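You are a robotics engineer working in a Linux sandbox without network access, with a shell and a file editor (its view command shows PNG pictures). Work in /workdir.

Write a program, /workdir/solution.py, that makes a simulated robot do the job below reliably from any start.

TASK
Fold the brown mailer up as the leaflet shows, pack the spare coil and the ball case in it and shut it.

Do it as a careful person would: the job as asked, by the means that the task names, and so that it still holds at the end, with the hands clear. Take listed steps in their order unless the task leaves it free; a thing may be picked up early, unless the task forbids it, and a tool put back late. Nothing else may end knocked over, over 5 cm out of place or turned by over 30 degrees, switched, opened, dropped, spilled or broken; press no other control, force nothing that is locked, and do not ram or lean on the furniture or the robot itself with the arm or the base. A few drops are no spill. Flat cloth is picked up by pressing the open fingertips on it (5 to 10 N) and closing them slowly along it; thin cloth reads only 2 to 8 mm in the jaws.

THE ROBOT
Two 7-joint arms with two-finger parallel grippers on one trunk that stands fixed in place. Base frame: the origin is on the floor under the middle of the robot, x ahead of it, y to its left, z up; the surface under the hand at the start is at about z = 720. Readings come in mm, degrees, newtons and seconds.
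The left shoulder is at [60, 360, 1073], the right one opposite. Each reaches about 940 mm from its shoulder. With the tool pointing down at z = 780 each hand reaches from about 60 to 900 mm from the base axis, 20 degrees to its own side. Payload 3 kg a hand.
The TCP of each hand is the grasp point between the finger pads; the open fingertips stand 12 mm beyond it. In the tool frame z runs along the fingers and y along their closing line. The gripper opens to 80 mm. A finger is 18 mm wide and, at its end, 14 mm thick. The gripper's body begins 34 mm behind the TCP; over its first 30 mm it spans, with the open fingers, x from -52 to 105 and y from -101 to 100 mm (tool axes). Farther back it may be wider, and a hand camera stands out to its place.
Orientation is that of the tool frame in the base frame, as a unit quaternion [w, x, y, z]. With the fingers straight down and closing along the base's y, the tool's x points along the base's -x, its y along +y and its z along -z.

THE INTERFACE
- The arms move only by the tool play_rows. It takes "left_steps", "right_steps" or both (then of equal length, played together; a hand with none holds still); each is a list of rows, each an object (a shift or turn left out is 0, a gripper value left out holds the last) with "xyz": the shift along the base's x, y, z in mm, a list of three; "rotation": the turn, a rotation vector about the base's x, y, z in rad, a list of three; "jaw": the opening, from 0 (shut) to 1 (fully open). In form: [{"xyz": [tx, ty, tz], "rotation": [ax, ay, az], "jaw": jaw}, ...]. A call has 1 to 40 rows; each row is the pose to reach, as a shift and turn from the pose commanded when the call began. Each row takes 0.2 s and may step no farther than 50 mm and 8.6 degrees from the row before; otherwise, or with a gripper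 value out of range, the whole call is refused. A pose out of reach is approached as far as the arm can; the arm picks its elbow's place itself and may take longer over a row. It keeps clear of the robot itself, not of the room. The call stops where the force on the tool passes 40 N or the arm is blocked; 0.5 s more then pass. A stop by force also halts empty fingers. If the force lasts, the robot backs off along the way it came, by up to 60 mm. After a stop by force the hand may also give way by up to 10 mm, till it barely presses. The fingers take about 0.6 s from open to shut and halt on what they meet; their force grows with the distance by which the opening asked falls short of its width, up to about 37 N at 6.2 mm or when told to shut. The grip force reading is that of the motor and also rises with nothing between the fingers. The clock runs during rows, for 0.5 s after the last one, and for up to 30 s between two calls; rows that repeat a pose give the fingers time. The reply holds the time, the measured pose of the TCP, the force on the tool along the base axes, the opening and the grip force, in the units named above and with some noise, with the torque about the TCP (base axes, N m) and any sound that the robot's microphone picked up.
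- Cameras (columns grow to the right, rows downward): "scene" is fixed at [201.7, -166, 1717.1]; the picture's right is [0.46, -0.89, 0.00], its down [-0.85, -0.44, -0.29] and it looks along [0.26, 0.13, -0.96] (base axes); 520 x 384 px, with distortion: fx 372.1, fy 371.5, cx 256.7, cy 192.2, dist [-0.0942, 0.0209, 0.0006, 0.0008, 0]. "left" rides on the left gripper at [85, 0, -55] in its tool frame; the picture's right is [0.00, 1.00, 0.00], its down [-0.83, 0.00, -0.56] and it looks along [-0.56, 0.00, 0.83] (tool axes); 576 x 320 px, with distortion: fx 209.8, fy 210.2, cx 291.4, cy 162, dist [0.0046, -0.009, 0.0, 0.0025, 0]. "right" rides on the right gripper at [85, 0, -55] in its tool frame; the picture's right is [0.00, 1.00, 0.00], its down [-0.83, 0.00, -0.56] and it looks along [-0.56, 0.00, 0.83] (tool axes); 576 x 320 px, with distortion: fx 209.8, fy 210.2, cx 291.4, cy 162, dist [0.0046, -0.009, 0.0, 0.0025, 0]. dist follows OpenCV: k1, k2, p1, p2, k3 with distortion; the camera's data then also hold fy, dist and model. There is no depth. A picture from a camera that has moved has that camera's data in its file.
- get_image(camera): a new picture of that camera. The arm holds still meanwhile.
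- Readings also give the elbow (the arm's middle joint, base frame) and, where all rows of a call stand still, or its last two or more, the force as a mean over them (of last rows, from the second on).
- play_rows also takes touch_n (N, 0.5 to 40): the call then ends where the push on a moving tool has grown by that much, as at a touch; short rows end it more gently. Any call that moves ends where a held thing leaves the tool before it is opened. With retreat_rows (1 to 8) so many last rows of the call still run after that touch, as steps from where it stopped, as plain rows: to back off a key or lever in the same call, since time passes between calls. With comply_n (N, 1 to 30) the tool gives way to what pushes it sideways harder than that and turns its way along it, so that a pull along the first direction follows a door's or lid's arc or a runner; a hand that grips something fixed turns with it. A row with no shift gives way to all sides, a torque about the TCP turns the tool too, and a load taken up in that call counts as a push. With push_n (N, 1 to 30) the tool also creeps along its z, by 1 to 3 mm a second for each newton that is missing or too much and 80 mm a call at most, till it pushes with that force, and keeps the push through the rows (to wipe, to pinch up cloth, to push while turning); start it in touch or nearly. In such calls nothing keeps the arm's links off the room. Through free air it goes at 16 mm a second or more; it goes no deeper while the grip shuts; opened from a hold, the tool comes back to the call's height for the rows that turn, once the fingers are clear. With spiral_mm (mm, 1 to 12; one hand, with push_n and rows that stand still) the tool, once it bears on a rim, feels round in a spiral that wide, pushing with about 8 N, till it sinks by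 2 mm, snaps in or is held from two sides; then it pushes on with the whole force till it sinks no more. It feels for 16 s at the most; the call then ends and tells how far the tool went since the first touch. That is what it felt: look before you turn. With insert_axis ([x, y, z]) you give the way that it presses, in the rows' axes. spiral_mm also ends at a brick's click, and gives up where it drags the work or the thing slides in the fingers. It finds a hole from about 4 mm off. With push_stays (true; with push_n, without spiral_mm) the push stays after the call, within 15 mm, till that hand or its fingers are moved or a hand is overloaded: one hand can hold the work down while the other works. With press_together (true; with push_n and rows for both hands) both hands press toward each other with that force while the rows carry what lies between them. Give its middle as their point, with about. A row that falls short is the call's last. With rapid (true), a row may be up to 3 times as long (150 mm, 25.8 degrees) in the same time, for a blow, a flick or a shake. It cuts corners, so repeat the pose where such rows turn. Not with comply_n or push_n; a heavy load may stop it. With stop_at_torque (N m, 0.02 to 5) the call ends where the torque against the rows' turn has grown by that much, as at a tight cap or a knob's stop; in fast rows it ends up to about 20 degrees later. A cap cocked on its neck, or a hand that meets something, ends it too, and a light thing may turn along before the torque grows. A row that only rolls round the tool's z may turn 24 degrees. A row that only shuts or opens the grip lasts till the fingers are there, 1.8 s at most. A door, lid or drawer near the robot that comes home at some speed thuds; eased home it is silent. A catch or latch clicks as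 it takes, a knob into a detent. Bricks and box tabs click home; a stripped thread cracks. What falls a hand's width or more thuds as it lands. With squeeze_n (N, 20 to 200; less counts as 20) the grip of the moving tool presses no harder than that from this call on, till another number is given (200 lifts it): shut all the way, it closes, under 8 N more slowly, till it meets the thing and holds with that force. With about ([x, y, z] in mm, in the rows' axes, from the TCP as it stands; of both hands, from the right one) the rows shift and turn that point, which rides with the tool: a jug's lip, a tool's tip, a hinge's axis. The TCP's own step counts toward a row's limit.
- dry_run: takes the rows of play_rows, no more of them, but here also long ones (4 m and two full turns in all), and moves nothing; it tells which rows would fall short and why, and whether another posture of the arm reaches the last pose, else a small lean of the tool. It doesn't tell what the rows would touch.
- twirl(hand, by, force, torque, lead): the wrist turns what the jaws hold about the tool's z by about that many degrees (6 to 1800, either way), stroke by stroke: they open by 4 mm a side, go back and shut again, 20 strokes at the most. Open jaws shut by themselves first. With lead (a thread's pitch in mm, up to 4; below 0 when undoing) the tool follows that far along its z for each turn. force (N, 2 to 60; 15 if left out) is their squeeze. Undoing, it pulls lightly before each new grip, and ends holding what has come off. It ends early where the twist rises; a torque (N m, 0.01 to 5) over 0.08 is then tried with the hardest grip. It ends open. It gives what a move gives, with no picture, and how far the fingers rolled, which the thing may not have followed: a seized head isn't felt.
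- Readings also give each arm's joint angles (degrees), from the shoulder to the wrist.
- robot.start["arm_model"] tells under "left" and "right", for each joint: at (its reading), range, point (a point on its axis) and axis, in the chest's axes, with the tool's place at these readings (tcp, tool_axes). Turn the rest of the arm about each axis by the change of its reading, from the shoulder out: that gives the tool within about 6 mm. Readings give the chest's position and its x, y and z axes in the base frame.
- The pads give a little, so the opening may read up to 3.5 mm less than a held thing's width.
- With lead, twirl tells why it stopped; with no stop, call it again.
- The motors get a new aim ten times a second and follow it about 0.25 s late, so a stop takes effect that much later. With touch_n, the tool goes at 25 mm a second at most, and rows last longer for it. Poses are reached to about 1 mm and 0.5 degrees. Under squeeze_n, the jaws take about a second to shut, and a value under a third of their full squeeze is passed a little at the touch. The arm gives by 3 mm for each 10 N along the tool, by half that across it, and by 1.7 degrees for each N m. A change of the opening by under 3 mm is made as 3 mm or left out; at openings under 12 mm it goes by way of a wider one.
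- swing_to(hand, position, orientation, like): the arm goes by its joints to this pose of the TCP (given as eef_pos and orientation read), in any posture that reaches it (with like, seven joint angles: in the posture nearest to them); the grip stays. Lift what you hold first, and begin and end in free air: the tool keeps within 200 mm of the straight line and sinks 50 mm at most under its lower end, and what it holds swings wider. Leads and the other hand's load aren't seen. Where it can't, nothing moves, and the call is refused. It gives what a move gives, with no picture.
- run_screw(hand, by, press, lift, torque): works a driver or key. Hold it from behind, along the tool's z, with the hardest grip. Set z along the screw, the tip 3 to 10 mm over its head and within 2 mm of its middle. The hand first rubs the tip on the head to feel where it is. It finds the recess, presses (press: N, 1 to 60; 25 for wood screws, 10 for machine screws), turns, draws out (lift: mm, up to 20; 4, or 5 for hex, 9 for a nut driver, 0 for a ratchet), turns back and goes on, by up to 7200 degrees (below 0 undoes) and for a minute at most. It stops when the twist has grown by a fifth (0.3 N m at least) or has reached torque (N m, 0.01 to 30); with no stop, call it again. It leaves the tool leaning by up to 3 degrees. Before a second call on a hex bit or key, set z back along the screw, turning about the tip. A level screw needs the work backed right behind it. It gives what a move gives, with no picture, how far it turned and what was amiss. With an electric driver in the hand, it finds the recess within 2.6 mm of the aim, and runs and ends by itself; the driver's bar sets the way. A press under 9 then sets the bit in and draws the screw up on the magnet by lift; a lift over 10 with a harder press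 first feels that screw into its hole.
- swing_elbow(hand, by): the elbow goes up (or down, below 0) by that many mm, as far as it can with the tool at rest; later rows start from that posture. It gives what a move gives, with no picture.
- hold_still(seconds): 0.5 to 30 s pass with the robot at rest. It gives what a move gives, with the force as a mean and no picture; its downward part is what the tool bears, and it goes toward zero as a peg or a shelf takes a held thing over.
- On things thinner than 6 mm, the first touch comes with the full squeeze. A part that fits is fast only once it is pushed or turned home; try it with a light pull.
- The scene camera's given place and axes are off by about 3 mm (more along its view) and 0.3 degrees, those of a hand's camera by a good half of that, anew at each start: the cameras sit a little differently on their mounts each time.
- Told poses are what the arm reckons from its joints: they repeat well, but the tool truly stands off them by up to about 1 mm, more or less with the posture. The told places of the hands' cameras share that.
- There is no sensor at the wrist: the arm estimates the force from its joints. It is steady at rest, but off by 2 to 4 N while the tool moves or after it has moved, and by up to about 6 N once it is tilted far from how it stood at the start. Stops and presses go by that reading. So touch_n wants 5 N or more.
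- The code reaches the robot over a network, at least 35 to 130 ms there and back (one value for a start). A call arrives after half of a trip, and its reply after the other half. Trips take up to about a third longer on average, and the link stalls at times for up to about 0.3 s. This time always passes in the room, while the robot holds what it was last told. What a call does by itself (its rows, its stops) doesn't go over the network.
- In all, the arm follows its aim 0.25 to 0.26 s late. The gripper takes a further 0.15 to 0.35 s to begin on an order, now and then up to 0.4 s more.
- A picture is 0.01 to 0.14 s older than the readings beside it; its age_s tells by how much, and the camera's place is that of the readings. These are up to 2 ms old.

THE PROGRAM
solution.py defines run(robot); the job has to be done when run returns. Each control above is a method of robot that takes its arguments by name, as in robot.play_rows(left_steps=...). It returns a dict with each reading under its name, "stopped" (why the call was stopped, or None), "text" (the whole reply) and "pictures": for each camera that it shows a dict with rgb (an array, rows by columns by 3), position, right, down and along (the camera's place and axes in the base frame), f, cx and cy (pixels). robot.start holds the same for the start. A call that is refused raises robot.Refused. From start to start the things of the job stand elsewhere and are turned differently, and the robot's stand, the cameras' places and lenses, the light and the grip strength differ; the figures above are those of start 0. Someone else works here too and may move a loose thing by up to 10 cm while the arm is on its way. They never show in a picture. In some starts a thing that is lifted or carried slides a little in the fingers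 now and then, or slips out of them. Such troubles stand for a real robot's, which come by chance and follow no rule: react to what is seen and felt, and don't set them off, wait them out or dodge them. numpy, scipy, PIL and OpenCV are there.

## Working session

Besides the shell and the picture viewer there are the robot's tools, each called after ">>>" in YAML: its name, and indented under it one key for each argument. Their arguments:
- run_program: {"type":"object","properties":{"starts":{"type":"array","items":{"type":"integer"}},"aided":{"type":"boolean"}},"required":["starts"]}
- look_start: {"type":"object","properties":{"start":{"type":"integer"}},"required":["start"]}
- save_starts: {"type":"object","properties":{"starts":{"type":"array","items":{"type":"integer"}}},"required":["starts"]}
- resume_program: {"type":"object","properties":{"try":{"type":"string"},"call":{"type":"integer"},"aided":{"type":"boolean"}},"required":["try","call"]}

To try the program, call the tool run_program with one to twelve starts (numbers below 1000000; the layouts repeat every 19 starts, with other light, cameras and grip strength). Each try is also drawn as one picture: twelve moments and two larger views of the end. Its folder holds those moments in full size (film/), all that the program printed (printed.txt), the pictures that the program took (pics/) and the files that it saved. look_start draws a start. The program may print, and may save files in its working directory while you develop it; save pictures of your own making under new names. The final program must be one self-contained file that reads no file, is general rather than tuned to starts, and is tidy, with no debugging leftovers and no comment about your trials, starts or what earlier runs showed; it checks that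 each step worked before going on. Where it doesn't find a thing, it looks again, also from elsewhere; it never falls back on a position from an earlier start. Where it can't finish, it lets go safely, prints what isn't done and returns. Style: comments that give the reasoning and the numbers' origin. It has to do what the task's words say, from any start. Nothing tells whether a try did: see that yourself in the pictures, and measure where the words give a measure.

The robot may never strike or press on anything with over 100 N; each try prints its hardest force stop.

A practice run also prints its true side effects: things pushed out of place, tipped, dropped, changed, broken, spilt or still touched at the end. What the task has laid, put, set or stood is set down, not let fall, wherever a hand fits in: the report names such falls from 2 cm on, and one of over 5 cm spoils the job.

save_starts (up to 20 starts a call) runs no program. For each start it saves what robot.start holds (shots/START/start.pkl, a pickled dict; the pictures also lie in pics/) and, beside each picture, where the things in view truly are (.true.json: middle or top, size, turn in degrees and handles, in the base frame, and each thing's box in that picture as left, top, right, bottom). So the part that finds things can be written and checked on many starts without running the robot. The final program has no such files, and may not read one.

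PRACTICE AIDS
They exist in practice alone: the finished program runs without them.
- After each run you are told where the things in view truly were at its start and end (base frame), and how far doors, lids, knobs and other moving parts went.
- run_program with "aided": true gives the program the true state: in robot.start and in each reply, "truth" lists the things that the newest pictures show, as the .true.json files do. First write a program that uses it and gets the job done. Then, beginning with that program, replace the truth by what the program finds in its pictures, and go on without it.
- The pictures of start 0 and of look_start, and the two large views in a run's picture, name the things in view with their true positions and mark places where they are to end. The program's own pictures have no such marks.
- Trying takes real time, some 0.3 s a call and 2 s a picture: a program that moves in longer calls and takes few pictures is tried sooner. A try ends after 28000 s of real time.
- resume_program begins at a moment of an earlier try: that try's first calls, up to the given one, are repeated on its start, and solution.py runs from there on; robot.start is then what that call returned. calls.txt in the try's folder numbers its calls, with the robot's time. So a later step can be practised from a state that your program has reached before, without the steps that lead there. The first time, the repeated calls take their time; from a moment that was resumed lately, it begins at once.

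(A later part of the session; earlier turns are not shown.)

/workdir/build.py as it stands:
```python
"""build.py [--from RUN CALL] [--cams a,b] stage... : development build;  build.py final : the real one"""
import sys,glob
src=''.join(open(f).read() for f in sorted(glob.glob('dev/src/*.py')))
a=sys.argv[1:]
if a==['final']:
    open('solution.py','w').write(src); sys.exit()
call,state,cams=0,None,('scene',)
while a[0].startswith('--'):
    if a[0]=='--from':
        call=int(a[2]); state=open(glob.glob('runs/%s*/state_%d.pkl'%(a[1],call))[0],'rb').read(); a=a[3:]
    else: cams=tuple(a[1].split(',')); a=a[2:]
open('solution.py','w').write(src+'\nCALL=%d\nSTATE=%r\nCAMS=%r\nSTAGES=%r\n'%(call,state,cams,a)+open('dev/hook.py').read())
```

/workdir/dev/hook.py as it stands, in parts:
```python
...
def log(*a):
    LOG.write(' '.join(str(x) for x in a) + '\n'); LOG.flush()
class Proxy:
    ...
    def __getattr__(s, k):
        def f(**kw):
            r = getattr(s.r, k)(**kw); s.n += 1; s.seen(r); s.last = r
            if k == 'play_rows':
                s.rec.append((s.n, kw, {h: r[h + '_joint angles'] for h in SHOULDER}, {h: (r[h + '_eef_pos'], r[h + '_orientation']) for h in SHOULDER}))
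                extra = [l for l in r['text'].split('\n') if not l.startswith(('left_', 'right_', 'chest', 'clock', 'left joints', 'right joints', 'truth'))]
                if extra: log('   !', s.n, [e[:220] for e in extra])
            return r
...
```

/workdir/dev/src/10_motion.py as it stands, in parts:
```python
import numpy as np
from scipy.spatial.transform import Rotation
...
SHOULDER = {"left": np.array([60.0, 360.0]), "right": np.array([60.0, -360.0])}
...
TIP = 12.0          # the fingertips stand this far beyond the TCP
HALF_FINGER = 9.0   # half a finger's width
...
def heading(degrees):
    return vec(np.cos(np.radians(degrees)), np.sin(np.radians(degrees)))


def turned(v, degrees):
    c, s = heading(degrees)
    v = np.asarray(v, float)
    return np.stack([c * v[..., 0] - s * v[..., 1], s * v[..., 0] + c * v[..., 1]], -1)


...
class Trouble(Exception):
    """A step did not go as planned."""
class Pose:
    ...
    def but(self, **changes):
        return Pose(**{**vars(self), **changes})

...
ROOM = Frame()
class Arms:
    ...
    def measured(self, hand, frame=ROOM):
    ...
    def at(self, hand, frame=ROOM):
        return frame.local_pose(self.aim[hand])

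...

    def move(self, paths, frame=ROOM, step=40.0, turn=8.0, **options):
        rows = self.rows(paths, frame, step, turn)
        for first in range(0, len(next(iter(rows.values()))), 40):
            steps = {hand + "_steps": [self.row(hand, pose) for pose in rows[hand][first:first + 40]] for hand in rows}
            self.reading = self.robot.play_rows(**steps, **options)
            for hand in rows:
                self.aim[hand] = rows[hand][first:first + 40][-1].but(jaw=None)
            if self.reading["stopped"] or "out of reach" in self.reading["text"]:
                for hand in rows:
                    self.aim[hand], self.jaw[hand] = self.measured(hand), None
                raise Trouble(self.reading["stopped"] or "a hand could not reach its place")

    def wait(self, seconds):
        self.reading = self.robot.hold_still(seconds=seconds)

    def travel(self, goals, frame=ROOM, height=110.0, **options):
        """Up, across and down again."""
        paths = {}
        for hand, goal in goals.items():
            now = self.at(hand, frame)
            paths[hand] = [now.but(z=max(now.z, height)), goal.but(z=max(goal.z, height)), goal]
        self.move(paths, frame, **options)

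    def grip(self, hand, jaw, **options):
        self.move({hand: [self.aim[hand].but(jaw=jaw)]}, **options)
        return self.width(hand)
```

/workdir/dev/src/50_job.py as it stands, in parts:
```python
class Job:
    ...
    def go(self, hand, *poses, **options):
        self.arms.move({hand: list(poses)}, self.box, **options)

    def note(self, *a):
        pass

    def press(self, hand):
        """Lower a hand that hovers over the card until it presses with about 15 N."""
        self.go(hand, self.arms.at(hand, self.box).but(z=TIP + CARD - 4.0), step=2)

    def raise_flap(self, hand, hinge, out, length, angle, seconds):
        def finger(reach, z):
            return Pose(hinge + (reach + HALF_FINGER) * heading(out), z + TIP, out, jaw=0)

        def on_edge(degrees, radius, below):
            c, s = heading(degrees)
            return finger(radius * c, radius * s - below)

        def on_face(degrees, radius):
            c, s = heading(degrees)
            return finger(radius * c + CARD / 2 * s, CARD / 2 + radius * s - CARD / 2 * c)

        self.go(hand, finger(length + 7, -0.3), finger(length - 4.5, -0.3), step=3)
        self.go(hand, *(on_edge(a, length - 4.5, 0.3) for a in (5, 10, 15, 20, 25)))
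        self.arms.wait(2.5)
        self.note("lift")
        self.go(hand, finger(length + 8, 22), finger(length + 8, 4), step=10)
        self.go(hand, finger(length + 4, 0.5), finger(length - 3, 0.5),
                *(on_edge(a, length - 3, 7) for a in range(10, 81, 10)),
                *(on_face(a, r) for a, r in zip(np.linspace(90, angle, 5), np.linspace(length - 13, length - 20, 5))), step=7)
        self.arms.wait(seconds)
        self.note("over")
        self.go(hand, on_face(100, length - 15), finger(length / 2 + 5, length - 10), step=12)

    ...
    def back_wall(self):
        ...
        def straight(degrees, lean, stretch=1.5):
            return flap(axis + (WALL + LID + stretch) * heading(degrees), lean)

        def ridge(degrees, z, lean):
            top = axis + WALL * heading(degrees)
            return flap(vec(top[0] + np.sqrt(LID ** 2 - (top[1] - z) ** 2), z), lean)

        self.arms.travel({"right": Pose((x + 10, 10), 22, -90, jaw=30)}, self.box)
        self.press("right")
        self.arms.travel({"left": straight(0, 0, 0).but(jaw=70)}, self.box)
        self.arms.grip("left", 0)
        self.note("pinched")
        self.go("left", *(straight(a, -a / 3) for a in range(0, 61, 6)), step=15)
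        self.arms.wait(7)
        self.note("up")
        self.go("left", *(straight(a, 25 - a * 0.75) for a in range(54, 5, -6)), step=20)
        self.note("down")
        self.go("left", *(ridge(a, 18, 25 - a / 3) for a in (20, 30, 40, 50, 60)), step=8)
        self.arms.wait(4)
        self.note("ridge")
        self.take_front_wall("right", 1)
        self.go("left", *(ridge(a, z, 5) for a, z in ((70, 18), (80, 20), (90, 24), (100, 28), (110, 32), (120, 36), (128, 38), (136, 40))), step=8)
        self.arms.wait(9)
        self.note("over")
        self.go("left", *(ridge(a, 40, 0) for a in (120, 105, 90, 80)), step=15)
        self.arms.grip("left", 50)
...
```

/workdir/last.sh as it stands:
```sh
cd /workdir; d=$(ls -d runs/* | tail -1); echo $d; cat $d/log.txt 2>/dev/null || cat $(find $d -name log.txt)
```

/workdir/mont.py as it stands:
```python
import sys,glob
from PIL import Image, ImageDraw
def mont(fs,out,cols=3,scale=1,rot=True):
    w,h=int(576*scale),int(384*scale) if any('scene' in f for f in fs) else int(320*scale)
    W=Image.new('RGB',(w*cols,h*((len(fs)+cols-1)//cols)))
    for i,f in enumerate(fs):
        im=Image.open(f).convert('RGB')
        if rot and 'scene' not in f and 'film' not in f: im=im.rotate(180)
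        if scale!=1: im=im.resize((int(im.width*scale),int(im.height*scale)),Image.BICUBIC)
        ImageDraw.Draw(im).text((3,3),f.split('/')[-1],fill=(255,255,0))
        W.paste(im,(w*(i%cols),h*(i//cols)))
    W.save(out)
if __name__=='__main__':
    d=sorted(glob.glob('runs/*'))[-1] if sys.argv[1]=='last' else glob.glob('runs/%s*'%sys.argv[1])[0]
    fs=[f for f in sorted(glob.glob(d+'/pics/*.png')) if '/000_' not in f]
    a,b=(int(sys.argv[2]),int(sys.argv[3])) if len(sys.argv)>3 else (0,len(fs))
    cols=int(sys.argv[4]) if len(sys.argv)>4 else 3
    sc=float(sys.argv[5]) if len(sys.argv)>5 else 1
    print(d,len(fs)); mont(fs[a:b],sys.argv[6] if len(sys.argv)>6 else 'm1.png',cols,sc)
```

View /workdir/runs/022_start5/film.png

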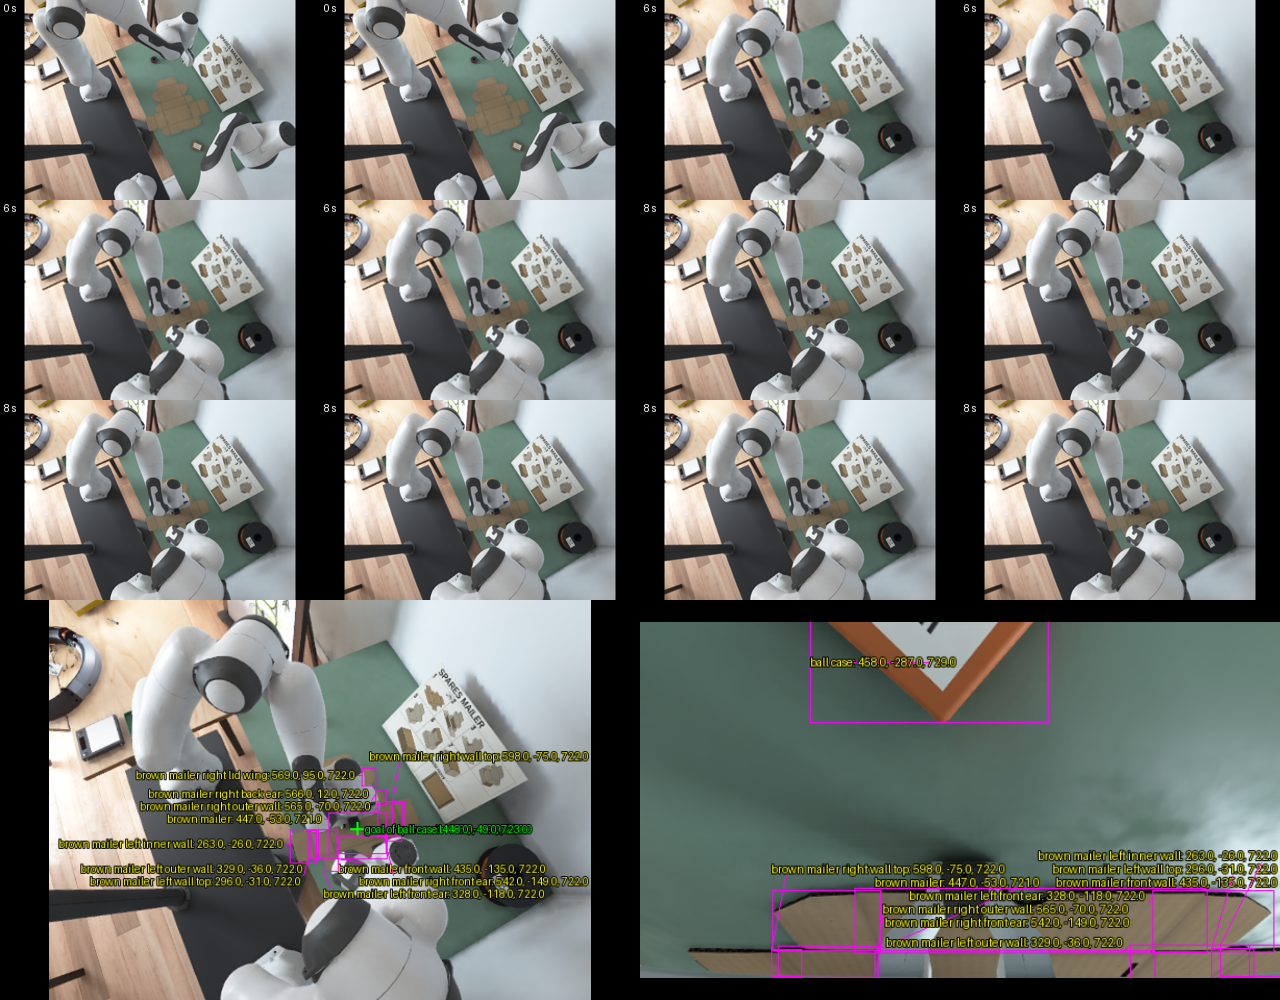

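```bash
cd /workdir && python3 mont.py last 0 3 2 1.3; cat runs/022_start5/printed.txt | head -30
```

```text
runs/022_start5 3
```

View /workdir/m1.png

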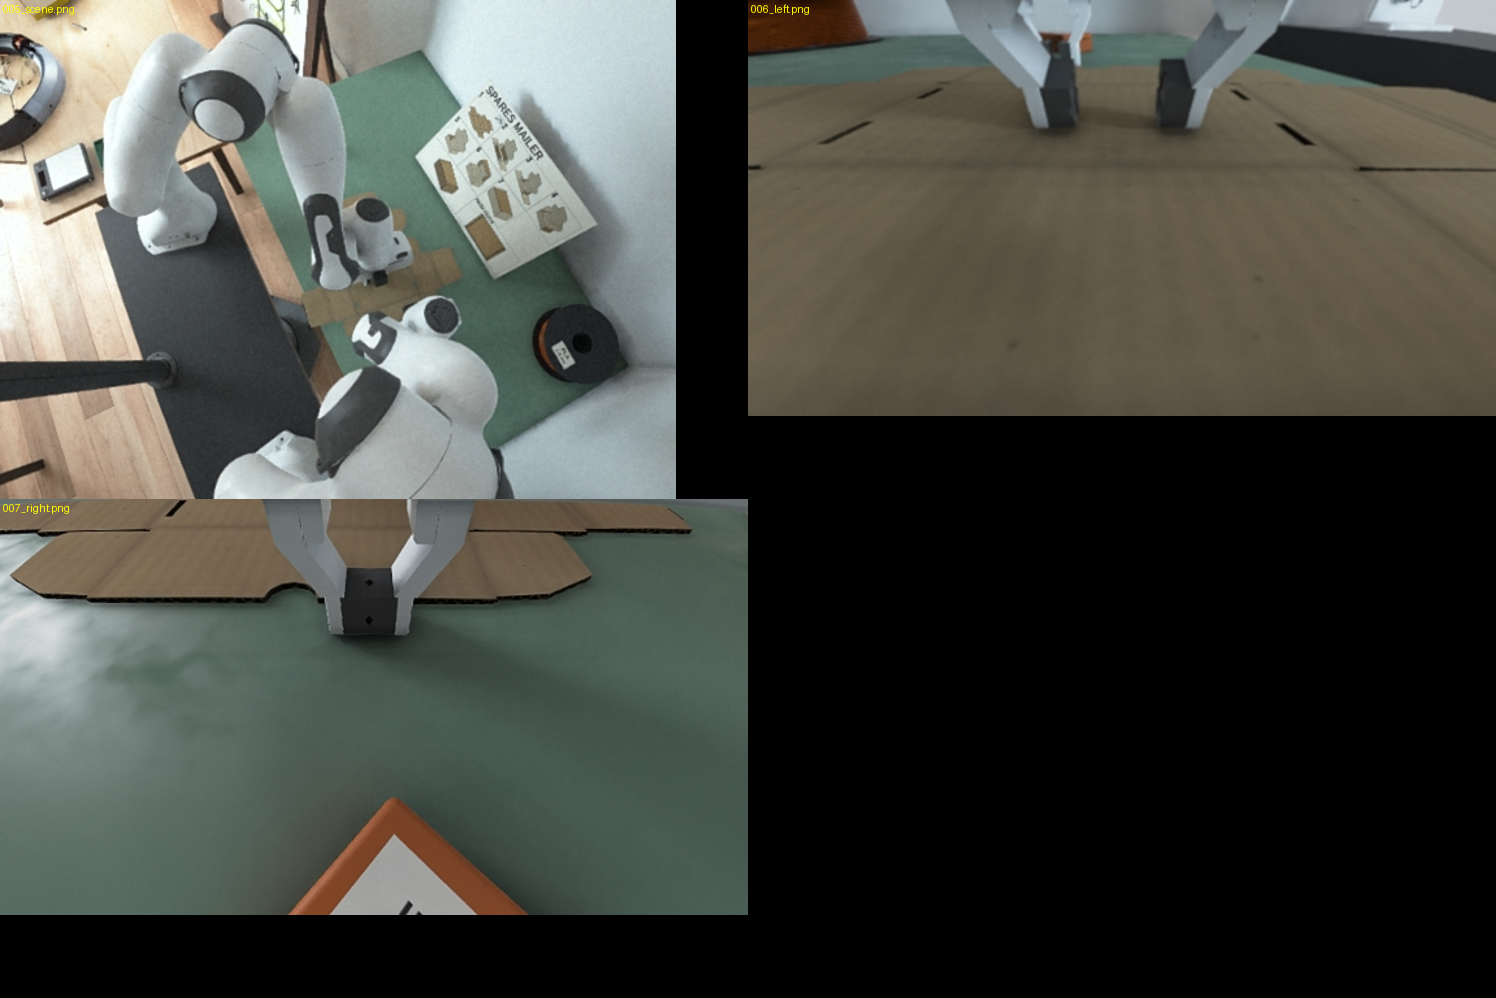

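```bash
cd /workdir && cat >> dev/hook.py <<'E'
def brief(job, h, tag=''):
    a, b = job.arms.measured(h, job.box), job.arms.at(h, job.box); r = job.arms.reading; F = np.array(r[h + '_wrist_force'])
    log(job.arms.robot.n, tag, 'cmd', np.r_[b.xy, b.z], 'is', np.r_[a.xy, a.z], 'F', np.r_[turned(F[:2], -job.box.yaw), F[2]], 'w', r[h + '_gripper_width'], 'T', np.array(r[h + '_torque']).round(2).tolist())
if os.path.exists('/nonexistent'): pass
E
sed -i '$d' dev/hook.py
cat > dev/x.py <<'E'
def x1(job):
    job.arms.travel({"left": Pose((-18, 25), 22, 90, (0, 20), jaw=30),
                          "right": Pose((30, -150), 22, -90, jaw=0)}, job.box)
    job.press("left"); brief(job,'left')
    for z in (16,14,13.5,13,12.5,12,11.5,11,10):
        job.go('right',Pose((30,-150),z,-90),step=2); brief(job,'right')
    for z in (14,13.5,13,12.5,12,11.5):
        try:
            job.go('right',Pose((30,-150),16,-90),Pose((30,-150),z,-90),step=2); brief(job,'right','down')
            job.go('right',Pose((30,-135),z,-90),step=3); brief(job,'right','slid')
            job.go('right',Pose((30,-135),16,-90),step=3)
        except Trouble as e:
            log(e); brief(job,'right')
E
sed -i "s#+open('dev/hook.py').read()#+open('dev/hook.py').read()+open('dev/x.py').read()#" build.py
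python3 build.py 'true_frame(job,())' 'x1(job)'
```

```text
(no output)
```

>>> run_program:
  starts: [5]
  aided: true

```text
start 5: the program ran to its end; ended at 39 s after 27 calls; force stops 2, the hardest at 40 N; side effects: spares is still touched; picture: runs/023_start5/film.png
truly, at the start (base frame, mm): brown mailer middle [447.0, -53.0, 721.0], turned -8.0 degrees; spare coil middle [482.0, 386.0, 729.0], turned -85.0 degrees; brown mailer inside top [447.0, -49.0, 723.0], turned -8.0 degrees; ball case middle [458.0, -287.0, 729.0], turned 129.0 degrees; brown mailer tuck flap middle [482.0, 187.0, 721.0], turned to -0.0 degrees (shut 90.0, open 0.0); brown mailer right lid wing middle [569.0, 96.0, 721.0], turned to 0.0 degrees (shut 90.0, open 0.0); brown mailer lid middle [471.0, 110.0, 721.0], turned to -0.0 degrees (shut 90.0, open 0.0); brown mailer right back ear middle [566.0, 12.0, 721.0], turned to 0.0 degrees (shut 90.0, open 0.0); brown mailer back wall middle [459.0, 29.0, 721.0], turned to -0.0 degrees (shut 90.0, open 0.0); brown mailer left lid wing middle [373.0, 124.0, 721.0], turned to 0.0 degrees (shut 90.0, open 0.0); leaflet middle [820.0, 39.0, 853.0], turned -89.0 degrees; brown mailer right front ear middle [542.0, -149.0, 721.0], turned to -0.0 degrees (shut 90.0, open 0.0); brown mailer left back ear middle [352.0, 44.0, 721.0], turned to 0.0 degrees (shut 90.0, open 0.0); brown mailer right outer wall middle [565.0, -70.0, 721.0], turned to -0.0 degrees (shut 90.0, open 0.0); brown mailer right wall top middle [598.0, -75.0, 721.0], turned to 0.0 degrees (shut 90.0, open 0.0); filament spool middle [820.0, -415.0, 752.0], turned -90.0 degrees
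truly, at the end (base frame, mm): brown mailer middle [447.0, -53.0, 721.0], turned -8.0 degrees; spare coil middle [482.0, 386.0, 729.0], turned -85.0 degrees; ball case middle [458.0, -287.0, 729.0], turned 129.0 degrees; brown mailer front wall middle [435.0, -135.0, 722.0], turned to 0.0 degrees (shut 90.0, open 0.0); brown mailer back wall middle [460.0, 29.0, 722.0], turned to 0.0 degrees (shut 90.0, open 0.0); brown mailer right front ear middle [542.0, -150.0, 722.0], turned to -0.0 degrees (shut 90.0, open 0.0); brown mailer left outer wall middle [330.0, -36.0, 722.0], turned to 0.0 degrees (shut 90.0, open 0.0); brown mailer right back ear middle [566.0, 12.0, 722.0], turned to 0.0 degrees (shut 90.0, open 0.0); brown mailer left wall top middle [296.0, -31.0, 722.0], turned to -0.0 degrees (shut 90.0, open 0.0); brown mailer right outer wall middle [565.0, -71.0, 722.0], turned to 0.0 degrees (shut 90.0, open 0.0); brown mailer left front ear middle [329.0, -118.0, 722.0], turned to 0.0 degrees (shut 90.0, open 0.0); brown mailer lid middle [471.0, 109.0, 722.0], turned to -0.0 degrees (shut 90.0, open 0.0); brown mailer left inner wall middle [263.0, -26.0, 722.0], turned to -0.0 degrees (shut 90.0, open 0.0); brown mailer right wall top middle [599.0, -76.0, 722.0], turned to -0.0 degrees (shut 90.0, open 0.0); brown mailer right lid wing middle [570.0, 95.0, 722.0], turned to 0.0 degrees (shut 90.0, open 0.0); brown mailer right inner wall middle [632.0, -80.0, 722.0], turned to -0.0 degrees (shut 90.0, open 0.0)
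truly, parts that move: brown mailer tuck flap turns from 90 (shut) to 0 (open) degrees: -0 at the start, -0 to -0 on the way, -0 at the end; brown mailer right lid wing turns from 90 (shut) to 0 (open) degrees: 0 at the start, 0 to 0 on the way, 0 at the end; brown mailer lid turns from 90 (shut) to 0 (open) degrees: -0 at the start, -0 to -0 on the way, -0 at the end; brown mailer right back ear turns from 90 (shut) to 0 (open) degrees: 0 at the start, 0 to 0 on the way, 0 at the end; brown mailer back wall turns from 90 (shut) to 0 (open) degrees: -0 at the start, -0 to -0 on the way, 0 at the end; brown mailer left lid wing turns from 90 (shut) to 0 (open) degrees: 0 at the start, 0 to 0 on the way, 0 at the end; brown mailer right front ear turns from 90 (shut) to 0 (open) degrees: -0 at the start, -0 to -0 on the way, -0 at the end; brown mailer left back ear turns from 90 (shut) to 0 (open) degrees: 0 at the start, 0 to 0 on the way, 0 at the end
```

```bash
cd /workdir && ./last.sh
```

```text
runs/023_start5
== call 0 after true_frame(job,())
2  cmd [-18.   25.   10.8] is [-18.2  24.8  16.7] F [-5.   2.8 16.5] w 29.9 T [0.15, 0.02, 0.11]
3  cmd [  30. -150.   16.] is [  30.2 -150.1   15.9] F [-0.2  1.4  0.6] w 0.0 T [-0.21, 0.02, 0.24]
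4  cmd [  30. -150.   14.] is [  30.1 -150.    13.9] F [-1.   1.   1.4] w 0.0 T [-0.21, -0.07, 0.21]
5  cmd [  30.  -150.    13.5] is [  30.  -150.    13.9] F [-0.5  0.8  1.5] w 0.0 T [-0.19, -0.03, 0.2]
6  cmd [  30. -150.   13.] is [  29.8 -149.9   13.1] F [-1.2  1.4  1.1] w 0.0 T [-0.24, -0.04, 0.21]
7  cmd [  30.  -150.    12.5] is [  29.8 -150.    13.2] F [-1.1  1.5  1.2] w 0.0 T [-0.26, -0.04, 0.2]
8  cmd [  30. -150.   12.] is [  29.6 -150.    12.7] F [-1.2  1.   2.5] w 0.0 T [-0.23, -0.07, 0.22]
9  cmd [  30.  -150.    11.5] is [  29.6 -150.    12.7] F [-0.6  0.9  3.4] w 0.0 T [-0.21, -0.07, 0.22]
10  cmd [  30. -150.   11.] is [  29.6 -150.    12.7] F [-1.5  0.3  6.5] w 0.0 T [-0.19, -0.07, 0.21]
11  cmd [  30. -150.   10.] is [  29.6 -150.    12.7] F [-2.2 -0.3  8.9] w 0.0 T [-0.17, -0.08, 0.22]
12 down cmd [  30. -150.   14.] is [  30.2 -150.2   14. ] F [0.1 0.2 1. ] w 0.0 T [-0.11, 0.07, 0.02]
13 slid cmd [  30. -135.   14.] is [  29.9 -134.7   14. ] F [0.4 0.7 1.5] w 0.0 T [-0.31, -0.06, 0.0]
15 down cmd [  30.  -150.    13.5] is [  29.8 -149.8   13.6] F [ 0.4 -0.1  0.4] w 0.0 T [-0.14, -0.03, 0.09]
16 slid cmd [  30.  -135.    13.5] is [  29.6 -134.5   13.6] F [-0.3 -0.6  0.3] w 0.0 T [0.03, -0.24, 0.07]
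18 down cmd [  30. -150.   13.] is [  29.7 -149.9   13.1] F [-0.2  0.6  0.8] w 0.0 T [-0.09, -0.1, 0.21]
19 slid cmd [  30. -135.   13.] is [  29.5 -134.8   13.7] F [-1.4 -0.6  0.4] w 0.0 T [-0.07, -0.41, -0.1]
21 down cmd [  30.  -150.    12.5] is [  29.5 -149.7   12.8] F [-0.2  0.8  0. ] w 0.0 T [-0.21, -0.1, 0.03]
   ! 22 ['stops so far: 1, the hardest at 40 N', 'stopped in row 5 (right hand): the force on the tool passed its limit at 40 N (the readings are from after the stop); the commanded pose is now the measured one']
stopped in row 5 (right hand): the force on the tool passed its limit at 40 N (the readings are from after the stop); the commanded pose is now the measured one
22  cmd [  30.1 -139.    12.8] is [  30.1 -139.    12.8] F [0.  1.2 0.4] w 9.5 T [-0.33, 0.02, 0.15]
   ! 23 ['stops so far: 1, the hardest at 40 N']
23 down cmd [  30. -150.   12.] is [  30.5 -150.3   12.7] F [ 1.  -0.6  2.2] w 0.0 T [-0.11, 0.21, 0.02]
   ! 24 ['stops so far: 2, the hardest at 40 N', 'stopped in row 3 (right hand): the force on the tool passed its limit at 40 N (the readings are from after the stop); the commanded pose is now the measured one']
stopped in row 3 (right hand): the force on the tool passed its limit at 40 N (the readings are from after the stop); the commanded pose is now the measured one
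24  cmd [  30.3 -144.9   12.7] is [  30.3 -144.9   12.7] F [-1.3  2.3  0.5] w 0.0 T [-0.23, -0.15, -0.02]
   ! 25 ['stops so far: 2, the hardest at 40 N']
25 down cmd [  30.  -150.    11.5] is [  30.2 -150.5   12.7] F [-0.3 -1.4  3.6] w 0.0 T [0.1, 0.01, -0.04]
   ! 26 ['stops so far: 2, the hardest at 40 N']
26 slid cmd [  30.  -135.    11.5] is [  30.6 -136.4   12.9] F [-0.5 -5.2  6. ] w 0.0 T [-0.26, -0.22, 0.03]
   ! 27 ['stops so far: 2, the hardest at 40 N']
== call 27 after x1(job)
```

```bash
cd /workdir && python3 - <<'E'
s=open('dev/src/10_motion.py').read()
a=s.index("    def move(self, paths"); b=s.index("    def wait(")
s=s[:a]+'''    def move(self, paths, frame=ROOM, step=40.0, turn=8.0, knocks=2, **options):
        rows = self.rows(paths, frame, step, turn)
        while any(rows.values()):
            steps = {hand + "_steps": [self.row(hand, pose) for pose in rows[hand][:40]] for hand in rows}
            self.reading = self.robot.play_rows(**steps, **options)
            stop = self.reading["stopped"]
            if not stop and "out of reach" not in self.reading["text"]:
                for hand in rows:
                    self.aim[hand], rows[hand] = rows[hand][:40][-1].but(jaw=None), rows[hand][40:]
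                continue
            # After a stop the robot takes the measured poses of both hands as its aims.
            resting = {hand: [self.aim[hand]] for hand in SHOULDER if hand not in rows}
            self.aim = {hand: self.measured(hand) for hand in SHOULDER}
            row = re.search(r"row (\\d+).*passed its limit", stop or "")
            if not row or not knocks:
                raise Trouble(stop or "a hand could not reach its place")
            # A fingertip that chatters on something hard trips the limit too, so go on from just before the stop.
            knocks -= 1
            if resting:
                self.move(resting, step=2, knocks=0)
            done = max(int(row.group(1)) - 2, 0)
            rows = self.rows({hand: rows[hand][done:] for hand in rows}, ROOM, step, turn)

'''+s[b:]
s=s.replace("import numpy as np","import re\n\nimport numpy as np",1)
open('dev/src/10_motion.py','w').write(s)
s=open('dev/src/50_job.py').read()
s=s.replace("""        def finger(reach, z):
            return Pose(hinge + (reach + HALF_FINGER) * heading(out), z + TIP, out, jaw=0)
""","""        def finger(reach, z):
            return Pose(hinge + (reach + HALF_FINGER) * heading(out), z + floor, out)
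""")
s=s.replace("""        self.go(hand, finger(length + 7, -0.3), finger(length - 4.5, -0.3), step=3)
        self.go(hand, *(on_edge(a, length - 4.5, 0.3) for a in (5, 10, 15, 20, 25)))
""","""        floor = TIP
        self.go(hand, finger(length + 7, 4), finger(length + 7, -2), step=3)
        floor = self.arms.measured(hand).z
        self.go(hand, finger(length + 7, 2), finger(length + 4, 0.7), finger(length - 4.5, 0.7), step=3)
        self.go(hand, *(on_edge(a, length - 4.5, -0.3) for a in (5, 10, 15, 20, 25)))
""")
s=s.replace("finger(length + 4, 0.5), finger(length - 3, 0.5),","finger(length + 4, 0.8), finger(length - 3, 0.8),")
open('dev/src/50_job.py','w').write(s)
s=open('dev/hook.py').read()
s=s.replace("'left joints', 'right joints', 'truth')","'left joints', 'right joints', 'truth', 'stops so far')")
open('dev/hook.py','w').write(s)
E
python3 build.py 'true_frame(job,())' 'job.front_wall()' 'job.tuck_flap()' 'job.back_wall()'
```

```text
(no output)
```

>>> run_program:
  starts: [5]
  aided: true

```text
start 5: the program ran to its end; ended at 76 s after 40 calls; force stops 2, the hardest at 40 N; side effects: spares is still touched; spares flap is still touched; picture: runs/024_start5/film.png
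truly, at the start (base frame, mm): brown mailer middle [447.0, -53.0, 721.0], turned -8.0 degrees; spare coil middle [482.0, 386.0, 729.0], turned -85.0 degrees; brown mailer inside top [447.0, -49.0, 723.0], turned -8.0 degrees; ball case middle [458.0, -287.0, 729.0], turned 129.0 degrees; brown mailer tuck flap middle [482.0, 187.0, 721.0], turned to -0.0 degrees (shut 90.0, open 0.0); brown mailer right lid wing middle [569.0, 96.0, 721.0], turned to 0.0 degrees (shut 90.0, open 0.0); brown mailer lid middle [471.0, 110.0, 721.0], turned to -0.0 degrees (shut 90.0, open 0.0); brown mailer right back ear middle [566.0, 12.0, 721.0], turned to 0.0 degrees (shut 90.0, open 0.0); brown mailer back wall middle [459.0, 29.0, 721.0], turned to -0.0 degrees (shut 90.0, open 0.0); brown mailer left lid wing middle [373.0, 124.0, 721.0], turned to 0.0 degrees (shut 90.0, open 0.0); leaflet middle [820.0, 39.0, 853.0], turned -89.0 degrees; brown mailer right front ear middle [542.0, -149.0, 721.0], turned to -0.0 degrees (shut 90.0, open 0.0); brown mailer left back ear middle [352.0, 44.0, 721.0], turned to 0.0 degrees (shut 90.0, open 0.0); brown mailer right outer wall middle [565.0, -70.0, 721.0], turned to -0.0 degrees (shut 90.0, open 0.0); brown mailer right wall top middle [598.0, -75.0, 721.0], turned to 0.0 degrees (shut 90.0, open 0.0); filament spool middle [820.0, -415.0, 752.0], turned -90.0 degrees
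truly, at the end (base frame, mm): brown mailer middle [446.0, -51.0, 721.0], turned -7.0 degrees; spare coil middle [482.0, 386.0, 729.0], turned -85.0 degrees; brown mailer inside top [446.0, -47.0, 723.0], turned -7.0 degrees; ball case middle [458.0, -287.0, 729.0], turned 129.0 degrees; brown mailer tuck flap middle [469.0, 128.0, 841.0], turned to 62.9 degrees (shut 90.0, open 0.0); brown mailer back wall middle [456.0, 28.0, 737.0], turned to 29.4 degrees (shut 90.0, open 0.0); brown mailer front wall middle [437.0, -114.0, 749.0], turned to 67.8 degrees (shut 90.0, open 0.0); brown mailer lid middle [465.0, 94.0, 783.0], turned to 8.8 degrees (shut 90.0, open 0.0); brown mailer left outer wall middle [328.0, -35.0, 722.0], turned to 0.4 degrees (shut 90.0, open 0.0); brown mailer left lid wing middle [366.0, 107.0, 783.0], turned to 0.1 degrees (shut 90.0, open 0.0); brown mailer left back ear middle [349.0, 41.0, 736.0], turned to 0.1 degrees (shut 90.0, open 0.0); brown mailer left front ear middle [330.0, -100.0, 748.0], turned to 0.0 degrees (shut 90.0, open 0.0); brown mailer left wall top middle [294.0, -31.0, 722.0], turned to -0.0 degrees (shut 90.0, open 0.0); brown mailer right outer wall middle [564.0, -66.0, 722.0], turned to 0.2 degrees (shut 90.0, open 0.0); brown mailer right back ear middle [563.0, 12.0, 736.0], turned to 0.1 degrees (shut 90.0, open 0.0); brown mailer left inner wall middle [261.0, -26.0, 722.0], turned to -0.0 degrees (shut 90.0, open 0.0)
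truly, parts that move: brown mailer tuck flap turns from 90 (shut) to 0 (open) degrees: -0 at the start, -0 to 122.5 on the way, 62.9 at the end; brown mailer right lid wing turns from 90 (shut) to 0 (open) degrees: 0 at the start, 0 to 0.2 on the way, 0.2 at the end; brown mailer lid turns from 90 (shut) to 0 (open) degrees: -0 at the start, -0 to 8.8 on the way, 8.8 at the end; brown mailer right back ear turns from 90 (shut) to 0 (open) degrees: 0 at the start, 0 to 0.1 on the way, 0.1 at the end; brown mailer back wall turns from 90 (shut) to 0 (open) degrees: -0 at the start, -0 to 29.4 on the way, 29.4 at the end; brown mailer left lid wing turns from 90 (shut) to 0 (open) degrees: 0 at the start, 0 to 0.1 on the way, 0.1 at the end; brown mailer right front ear turns from 90 (shut) to 0 (open) degrees: -0 at the start, -0 to -0 on the way, 0 at the end; brown mailer left back ear turns from 90 (shut) to 0 (open) degrees: 0 at the start, 0 to 0.1 on the way, 0.1 at the end
```

```bash
cd /workdir && ./last.sh
```

```text
runs/024_start5
== call 0 after true_frame(job,())
7 t=14 lift: box[1 1] z0 yaw0 tilt0 fw=2
     l(-17 25 17) e[0.7 0.4 6. ] F[-3  3 16] w30 q567(12 2 -75) Ey256 | r(30 -112 37) e[-0.3  0.3  0.1] F[ 0 -1  1] w0 q567(-12 11 -47) Ey-290 | 
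11 t=27 over: box[2 3] z0 yaw1 tilt0 fw=119
     l(-17 27 17) e[1.3 1.7 6. ] F[-1  5 16] w30 q567(12 2 -75) Ey256 | r(30 -39 49) e[-0.1 -0.2  0.9] F[ 1 -2  4] w0 q567(-15 18 -38) Ey-273 | 
13 t=29 front wall: box[2 3] z0 yaw1 tilt0 fw=68
     l(-17 27 17) e[1.3 1.6 6. ] F[-1  5 16] w30 q567(12 2 -75) Ey256 | r(30 -96 64) e[0.1 0.7 0.3] F[0 0 2] w0 q567(-15 16 -44) Ey-301 | 
== call 13 after job.front_wall()
   ! 17 ['stopped in row 4 (left hand): the force on the tool passed its limit at 40 N (the readings are from after the stop); the commanded pose is now the measured one']
23 t=47 lift: box[5 1] z1 yaw2 tilt0 fw=68 tf=21
     l(-25 274 33) e[-0.7  4.7 -0.3] F[-6 13  2] w0 q567(-16 9 -66) Ey315 | r(26 142 18) e[ 1.6 -1.5  6.8] F[-1 -9 16] w30 q567(-4 4 -42) Ey-226 | 
27 t=59 over: box[6 0] z1 yaw2 tilt0 fw=68 tf=122
     l(-24 206 43) e[0.3 0.1 0.7] F[2 1 5] w0 q567(-16 11 -58) Ey290 | r(26 142 18) e[ 2.  -1.3  6.9] F[-1 -6 15] w30 q567(-4 4 -42) Ey-226 | 
29 t=61 tuck: box[6 1] z1 yaw2 tilt0 fw=68 tf=71
     l(-25 257 55) e[-0.6  0.2 -0.6] F[ 1 -1  2] w0 q567(-15 12 -66) Ey317 | r(26 142 18) e[ 2.  -1.3  6.9] F[-1 -6 15] w30 q567(-4 4 -42) Ey-226 | 
== call 29 after job.tuck_flap()
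   ! 33 ['stopped in row 1 (right hand): the force on the tool passed its limit at 40 N (the readings are from after the stop); the commanded pose is now the measured one']
36 t=73 pinched: box[-1  1] z0 yaw0 tilt0 fw=68 tf=90
     l(-45 215 42) e[-0.2 -0.3  0.2] F[-1 -3  1] w2 q567(-6 8 24) Ey279 | r(-34 11 16) e[0.9 0.7 4.9] F[ 1 -1 12] w30 q567(-20 12 -25) Ey-231 | 
   ! 37 ['left hand out of reach, approached as far as the arm can: row 13 (row 13: the arm would meet the other arm; short by 3.0 mm and 0.0 degrees)']
TROUBLE a hand could not reach its place
40 t=76 trouble: box[-1  2] z0 yaw1 tilt0 bw=29 fw=68 l=9 tf=63
     l(-45 179 133) e[0. 0. 0.] F[ 2 -1 -2] w2 q567(-18 33 42) Ey289 | r(-34 12 16) e[0. 0. 0.] F[ 1  2 12] w30 q567(-20 12 -25) Ey-231 | 
```

```bash
cd /workdir && python3 - <<'E'
s=open('dev/src/50_job.py').read()
s=s.replace("""straight(a, -a / 3) for a in range(0, 61, 6)""","""straight(a, 0) for a in range(0, 43, 6)""")
s=s.replace("""straight(a, 25 - a * 0.75) for a in range(54, 5, -6)), step=20)""","""straight(a, 21 - a / 2, 0) for a in range(36, 3, -4)), step=20)""")
s=s.replace("""ridge(a, 18, 25 - a / 3) for a in (20, 30, 40, 50, 60)""","""ridge(a, min(8 + a / 4, 18), 20 - a / 4) for a in (15, 20, 30, 40, 50, 60)""")
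s=s.replace("""self.arms.grip("left", 0)
        self.note("pinched")""","""self.arms.grip("left", 0, squeeze_n=30)
        self.note("pinched")""")
open('dev/src/50_job.py','w').write(s)
E
python3 build.py --from 024 29 'true_frame(job)' 'job.back_wall()'
```

```text
(no output)
```

>>> resume_program:
  try: "024_start5"
  call: 29
  aided: true

```text
start 5: the program ran to its end; ended at 94 s after 19 calls; force stops 4, the hardest at 40 N; side effects: spares is still touched; spares flap is still touched; picture: runs/025_start5/film.png
truly, at the start (base frame, mm): brown mailer middle [447.0, -53.0, 721.0], turned -8.0 degrees; spare coil middle [482.0, 386.0, 729.0], turned -85.0 degrees; brown mailer inside top [447.0, -49.0, 723.0], turned -8.0 degrees; ball case middle [458.0, -287.0, 729.0], turned 129.0 degrees; brown mailer tuck flap middle [482.0, 187.0, 721.0], turned to -0.0 degrees (shut 90.0, open 0.0); brown mailer right lid wing middle [569.0, 96.0, 721.0], turned to 0.0 degrees (shut 90.0, open 0.0); brown mailer lid middle [471.0, 110.0, 721.0], turned to -0.0 degrees (shut 90.0, open 0.0); brown mailer right back ear middle [566.0, 12.0, 721.0], turned to 0.0 degrees (shut 90.0, open 0.0); brown mailer back wall middle [459.0, 29.0, 721.0], turned to -0.0 degrees (shut 90.0, open 0.0); brown mailer left lid wing middle [373.0, 124.0, 721.0], turned to 0.0 degrees (shut 90.0, open 0.0); leaflet middle [820.0, 39.0, 853.0], turned -89.0 degrees; brown mailer right front ear middle [542.0, -149.0, 721.0], turned to -0.0 degrees (shut 90.0, open 0.0); brown mailer left back ear middle [352.0, 44.0, 721.0], turned to 0.0 degrees (shut 90.0, open 0.0); brown mailer right outer wall middle [565.0, -70.0, 721.0], turned to -0.0 degrees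 (shut 90.0, open 0.0); brown mailer right wall top middle [598.0, -75.0, 721.0], turned to 0.0 degrees (shut 90.0, open 0.0); filament spool middle [820.0, -415.0, 752.0], turned -90.0 degrees
truly, at the end (base frame, mm): brown mailer middle [451.0, -75.0, 722.0], turned -5.0 degrees; spare coil middle [482.0, 386.0, 729.0], turned -85.0 degrees; brown mailer inside top [452.0, -71.0, 723.0], turned -5.0 degrees; brown mailer tuck flap middle [471.0, 141.0, 765.0], turned to 79.8 degrees (shut 90.0, open 0.0); brown mailer back wall middle [459.0, 8.0, 725.0], turned to 7.7 degrees (shut 90.0, open 0.0); brown mailer lid middle [466.0, 88.0, 733.0], turned to -2.3 degrees (shut 90.0, open 0.0); brown mailer left lid wing middle [368.0, 98.0, 733.0], turned to 0.1 degrees (shut 90.0, open 0.0); brown mailer left back ear middle [351.0, 16.0, 725.0], turned to 0.1 degrees (shut 90.0, open 0.0); brown mailer left outer wall middle [333.0, -64.0, 722.0], turned to 0.1 degrees (shut 90.0, open 0.0); brown mailer front wall middle [445.0, -139.0, 750.0], turned to 66.9 degrees (shut 90.0, open 0.0); brown mailer left front ear middle [338.0, -128.0, 749.0], turned to 0.0 degrees (shut 90.0, open 0.0); brown mailer left wall top middle [299.0, -61.0, 722.0], turned to -0.0 degrees (shut 90.0, open 0.0); brown mailer right back ear middle [566.0, -4.0, 725.0], turned to 0.1 degrees (shut 90.0, open 0.0); brown mailer right outer wall middle [570.0, -86.0, 722.0], turned to 0.1 degrees (shut 90.0, open 0.0); brown mailer left inner wall middle [266.0, -58.0, 722.0], turned to -0.0 degrees (shut 90.0, open 0.0); brown mailer right lid wing middle [565.0, 79.0, 733.0], turned to 0.2 degrees (shut 90.0, open 0.0)
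truly, parts that move: brown mailer tuck flap turns from 90 (shut) to 0 (open) degrees: -0 at the start, -0 to 122.5 on the way, 79.8 at the end; brown mailer right lid wing turns from 90 (shut) to 0 (open) degrees: 0 at the start, 0 to 0.2 on the way, 0.2 at the end; brown mailer lid turns from 90 (shut) to 0 (open) degrees: -0 at the start, -3.2 to 8.4 on the way, -2.3 at the end; brown mailer right back ear turns from 90 (shut) to 0 (open) degrees: 0 at the start, 0 to 0.1 on the way, 0.1 at the end; brown mailer back wall turns from 90 (shut) to 0 (open) degrees: -0 at the start, -0 to 37.1 on the way, 7.7 at the end; brown mailer left lid wing turns from 90 (shut) to 0 (open) degrees: 0 at the start, 0 to 0.1 on the way, 0.1 at the end; brown mailer right front ear turns from 90 (shut) to 0 (open) degrees: -0 at the start, -0 to -0 on the way, -0 at the end; brown mailer left back ear turns from 90 (shut) to 0 (open) degrees: 0 at the start, 0 to 0.1 on the way, 0.1 at the end
```

```bash
cd /workdir && ./last.sh
```

```text
runs/025_start5
== call 30 after true_frame(job)
35 t=73 pinched: box[0 0] z0 yaw1 tilt0 fw=68 tf=90
     l(-45 215 41) e[-0.4 -0.5 -0.2] F[ 1 -1  4] w3 q567(-5 8 26) Ey278 | r(-35 10 16) e[0.5 0.  4.7] F[-2 -5 14] w30 q567(-20 12 -27) Ey-233 | 
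38 t=84 up: box[1 2] z0 yaw1 tilt0 bw=37 fw=68 l=8 tf=45
     l(-45 175 150) e[-0.2 -0.1 -1.7] F[ 0 -1 -4] w3 q567(-1 27 27) Ey308 | r(-34 12 16) e[0.8 2.  4.7] F[-1 -1 12] w30 q567(-20 13 -27) Ey-233 | 
40 t=87 down: box[1 1] z0 yaw0 tilt0 bw=6 fw=68 l=-3 tf=68
     l(-45 228 51) e[0.2 0.4 0.3] F[-1  1  2] w3 q567(58 10 -38) Ey324 | r(-34 12 16) e[1.  1.5 4.7] F[-1 -2 12] w30 q567(-20 13 -27) Ey-233 | 
   ! 41 ['stopped in row 5 (right hand): the force on the tool passed its limit at 40 N (the readings are from after the stop); the commanded pose is now the measured one']
   ! 43 ['stopped in row 6 (right hand): the force on the tool passed its limit at 40 N (the readings are from after the stop); the commanded pose is now the measured one']
   ! 45 ['stopped in row 3 (right hand): the force on the tool passed its limit at 40 N (the readings are from after the stop); the commanded pose is now the measured one']
TROUBLE stopped in row 3 (right hand): the force on the tool passed its limit at 40 N (the readings are from after the stop); the commanded pose is now the measured one
48 t=94 trouble: box[  0 -22] z1 yaw1 tilt1 bw=8 fw=67 l=-2 tf=80
     l(-45 196 57) e[0. 0. 0.] F[-1 -1  2] w3 q567(28 10 1) Ey260 | r(-34 9 16) e[0. 0. 0.] F[0 1 2] w30 q567(-20 13 -27) Ey-234 | 
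```

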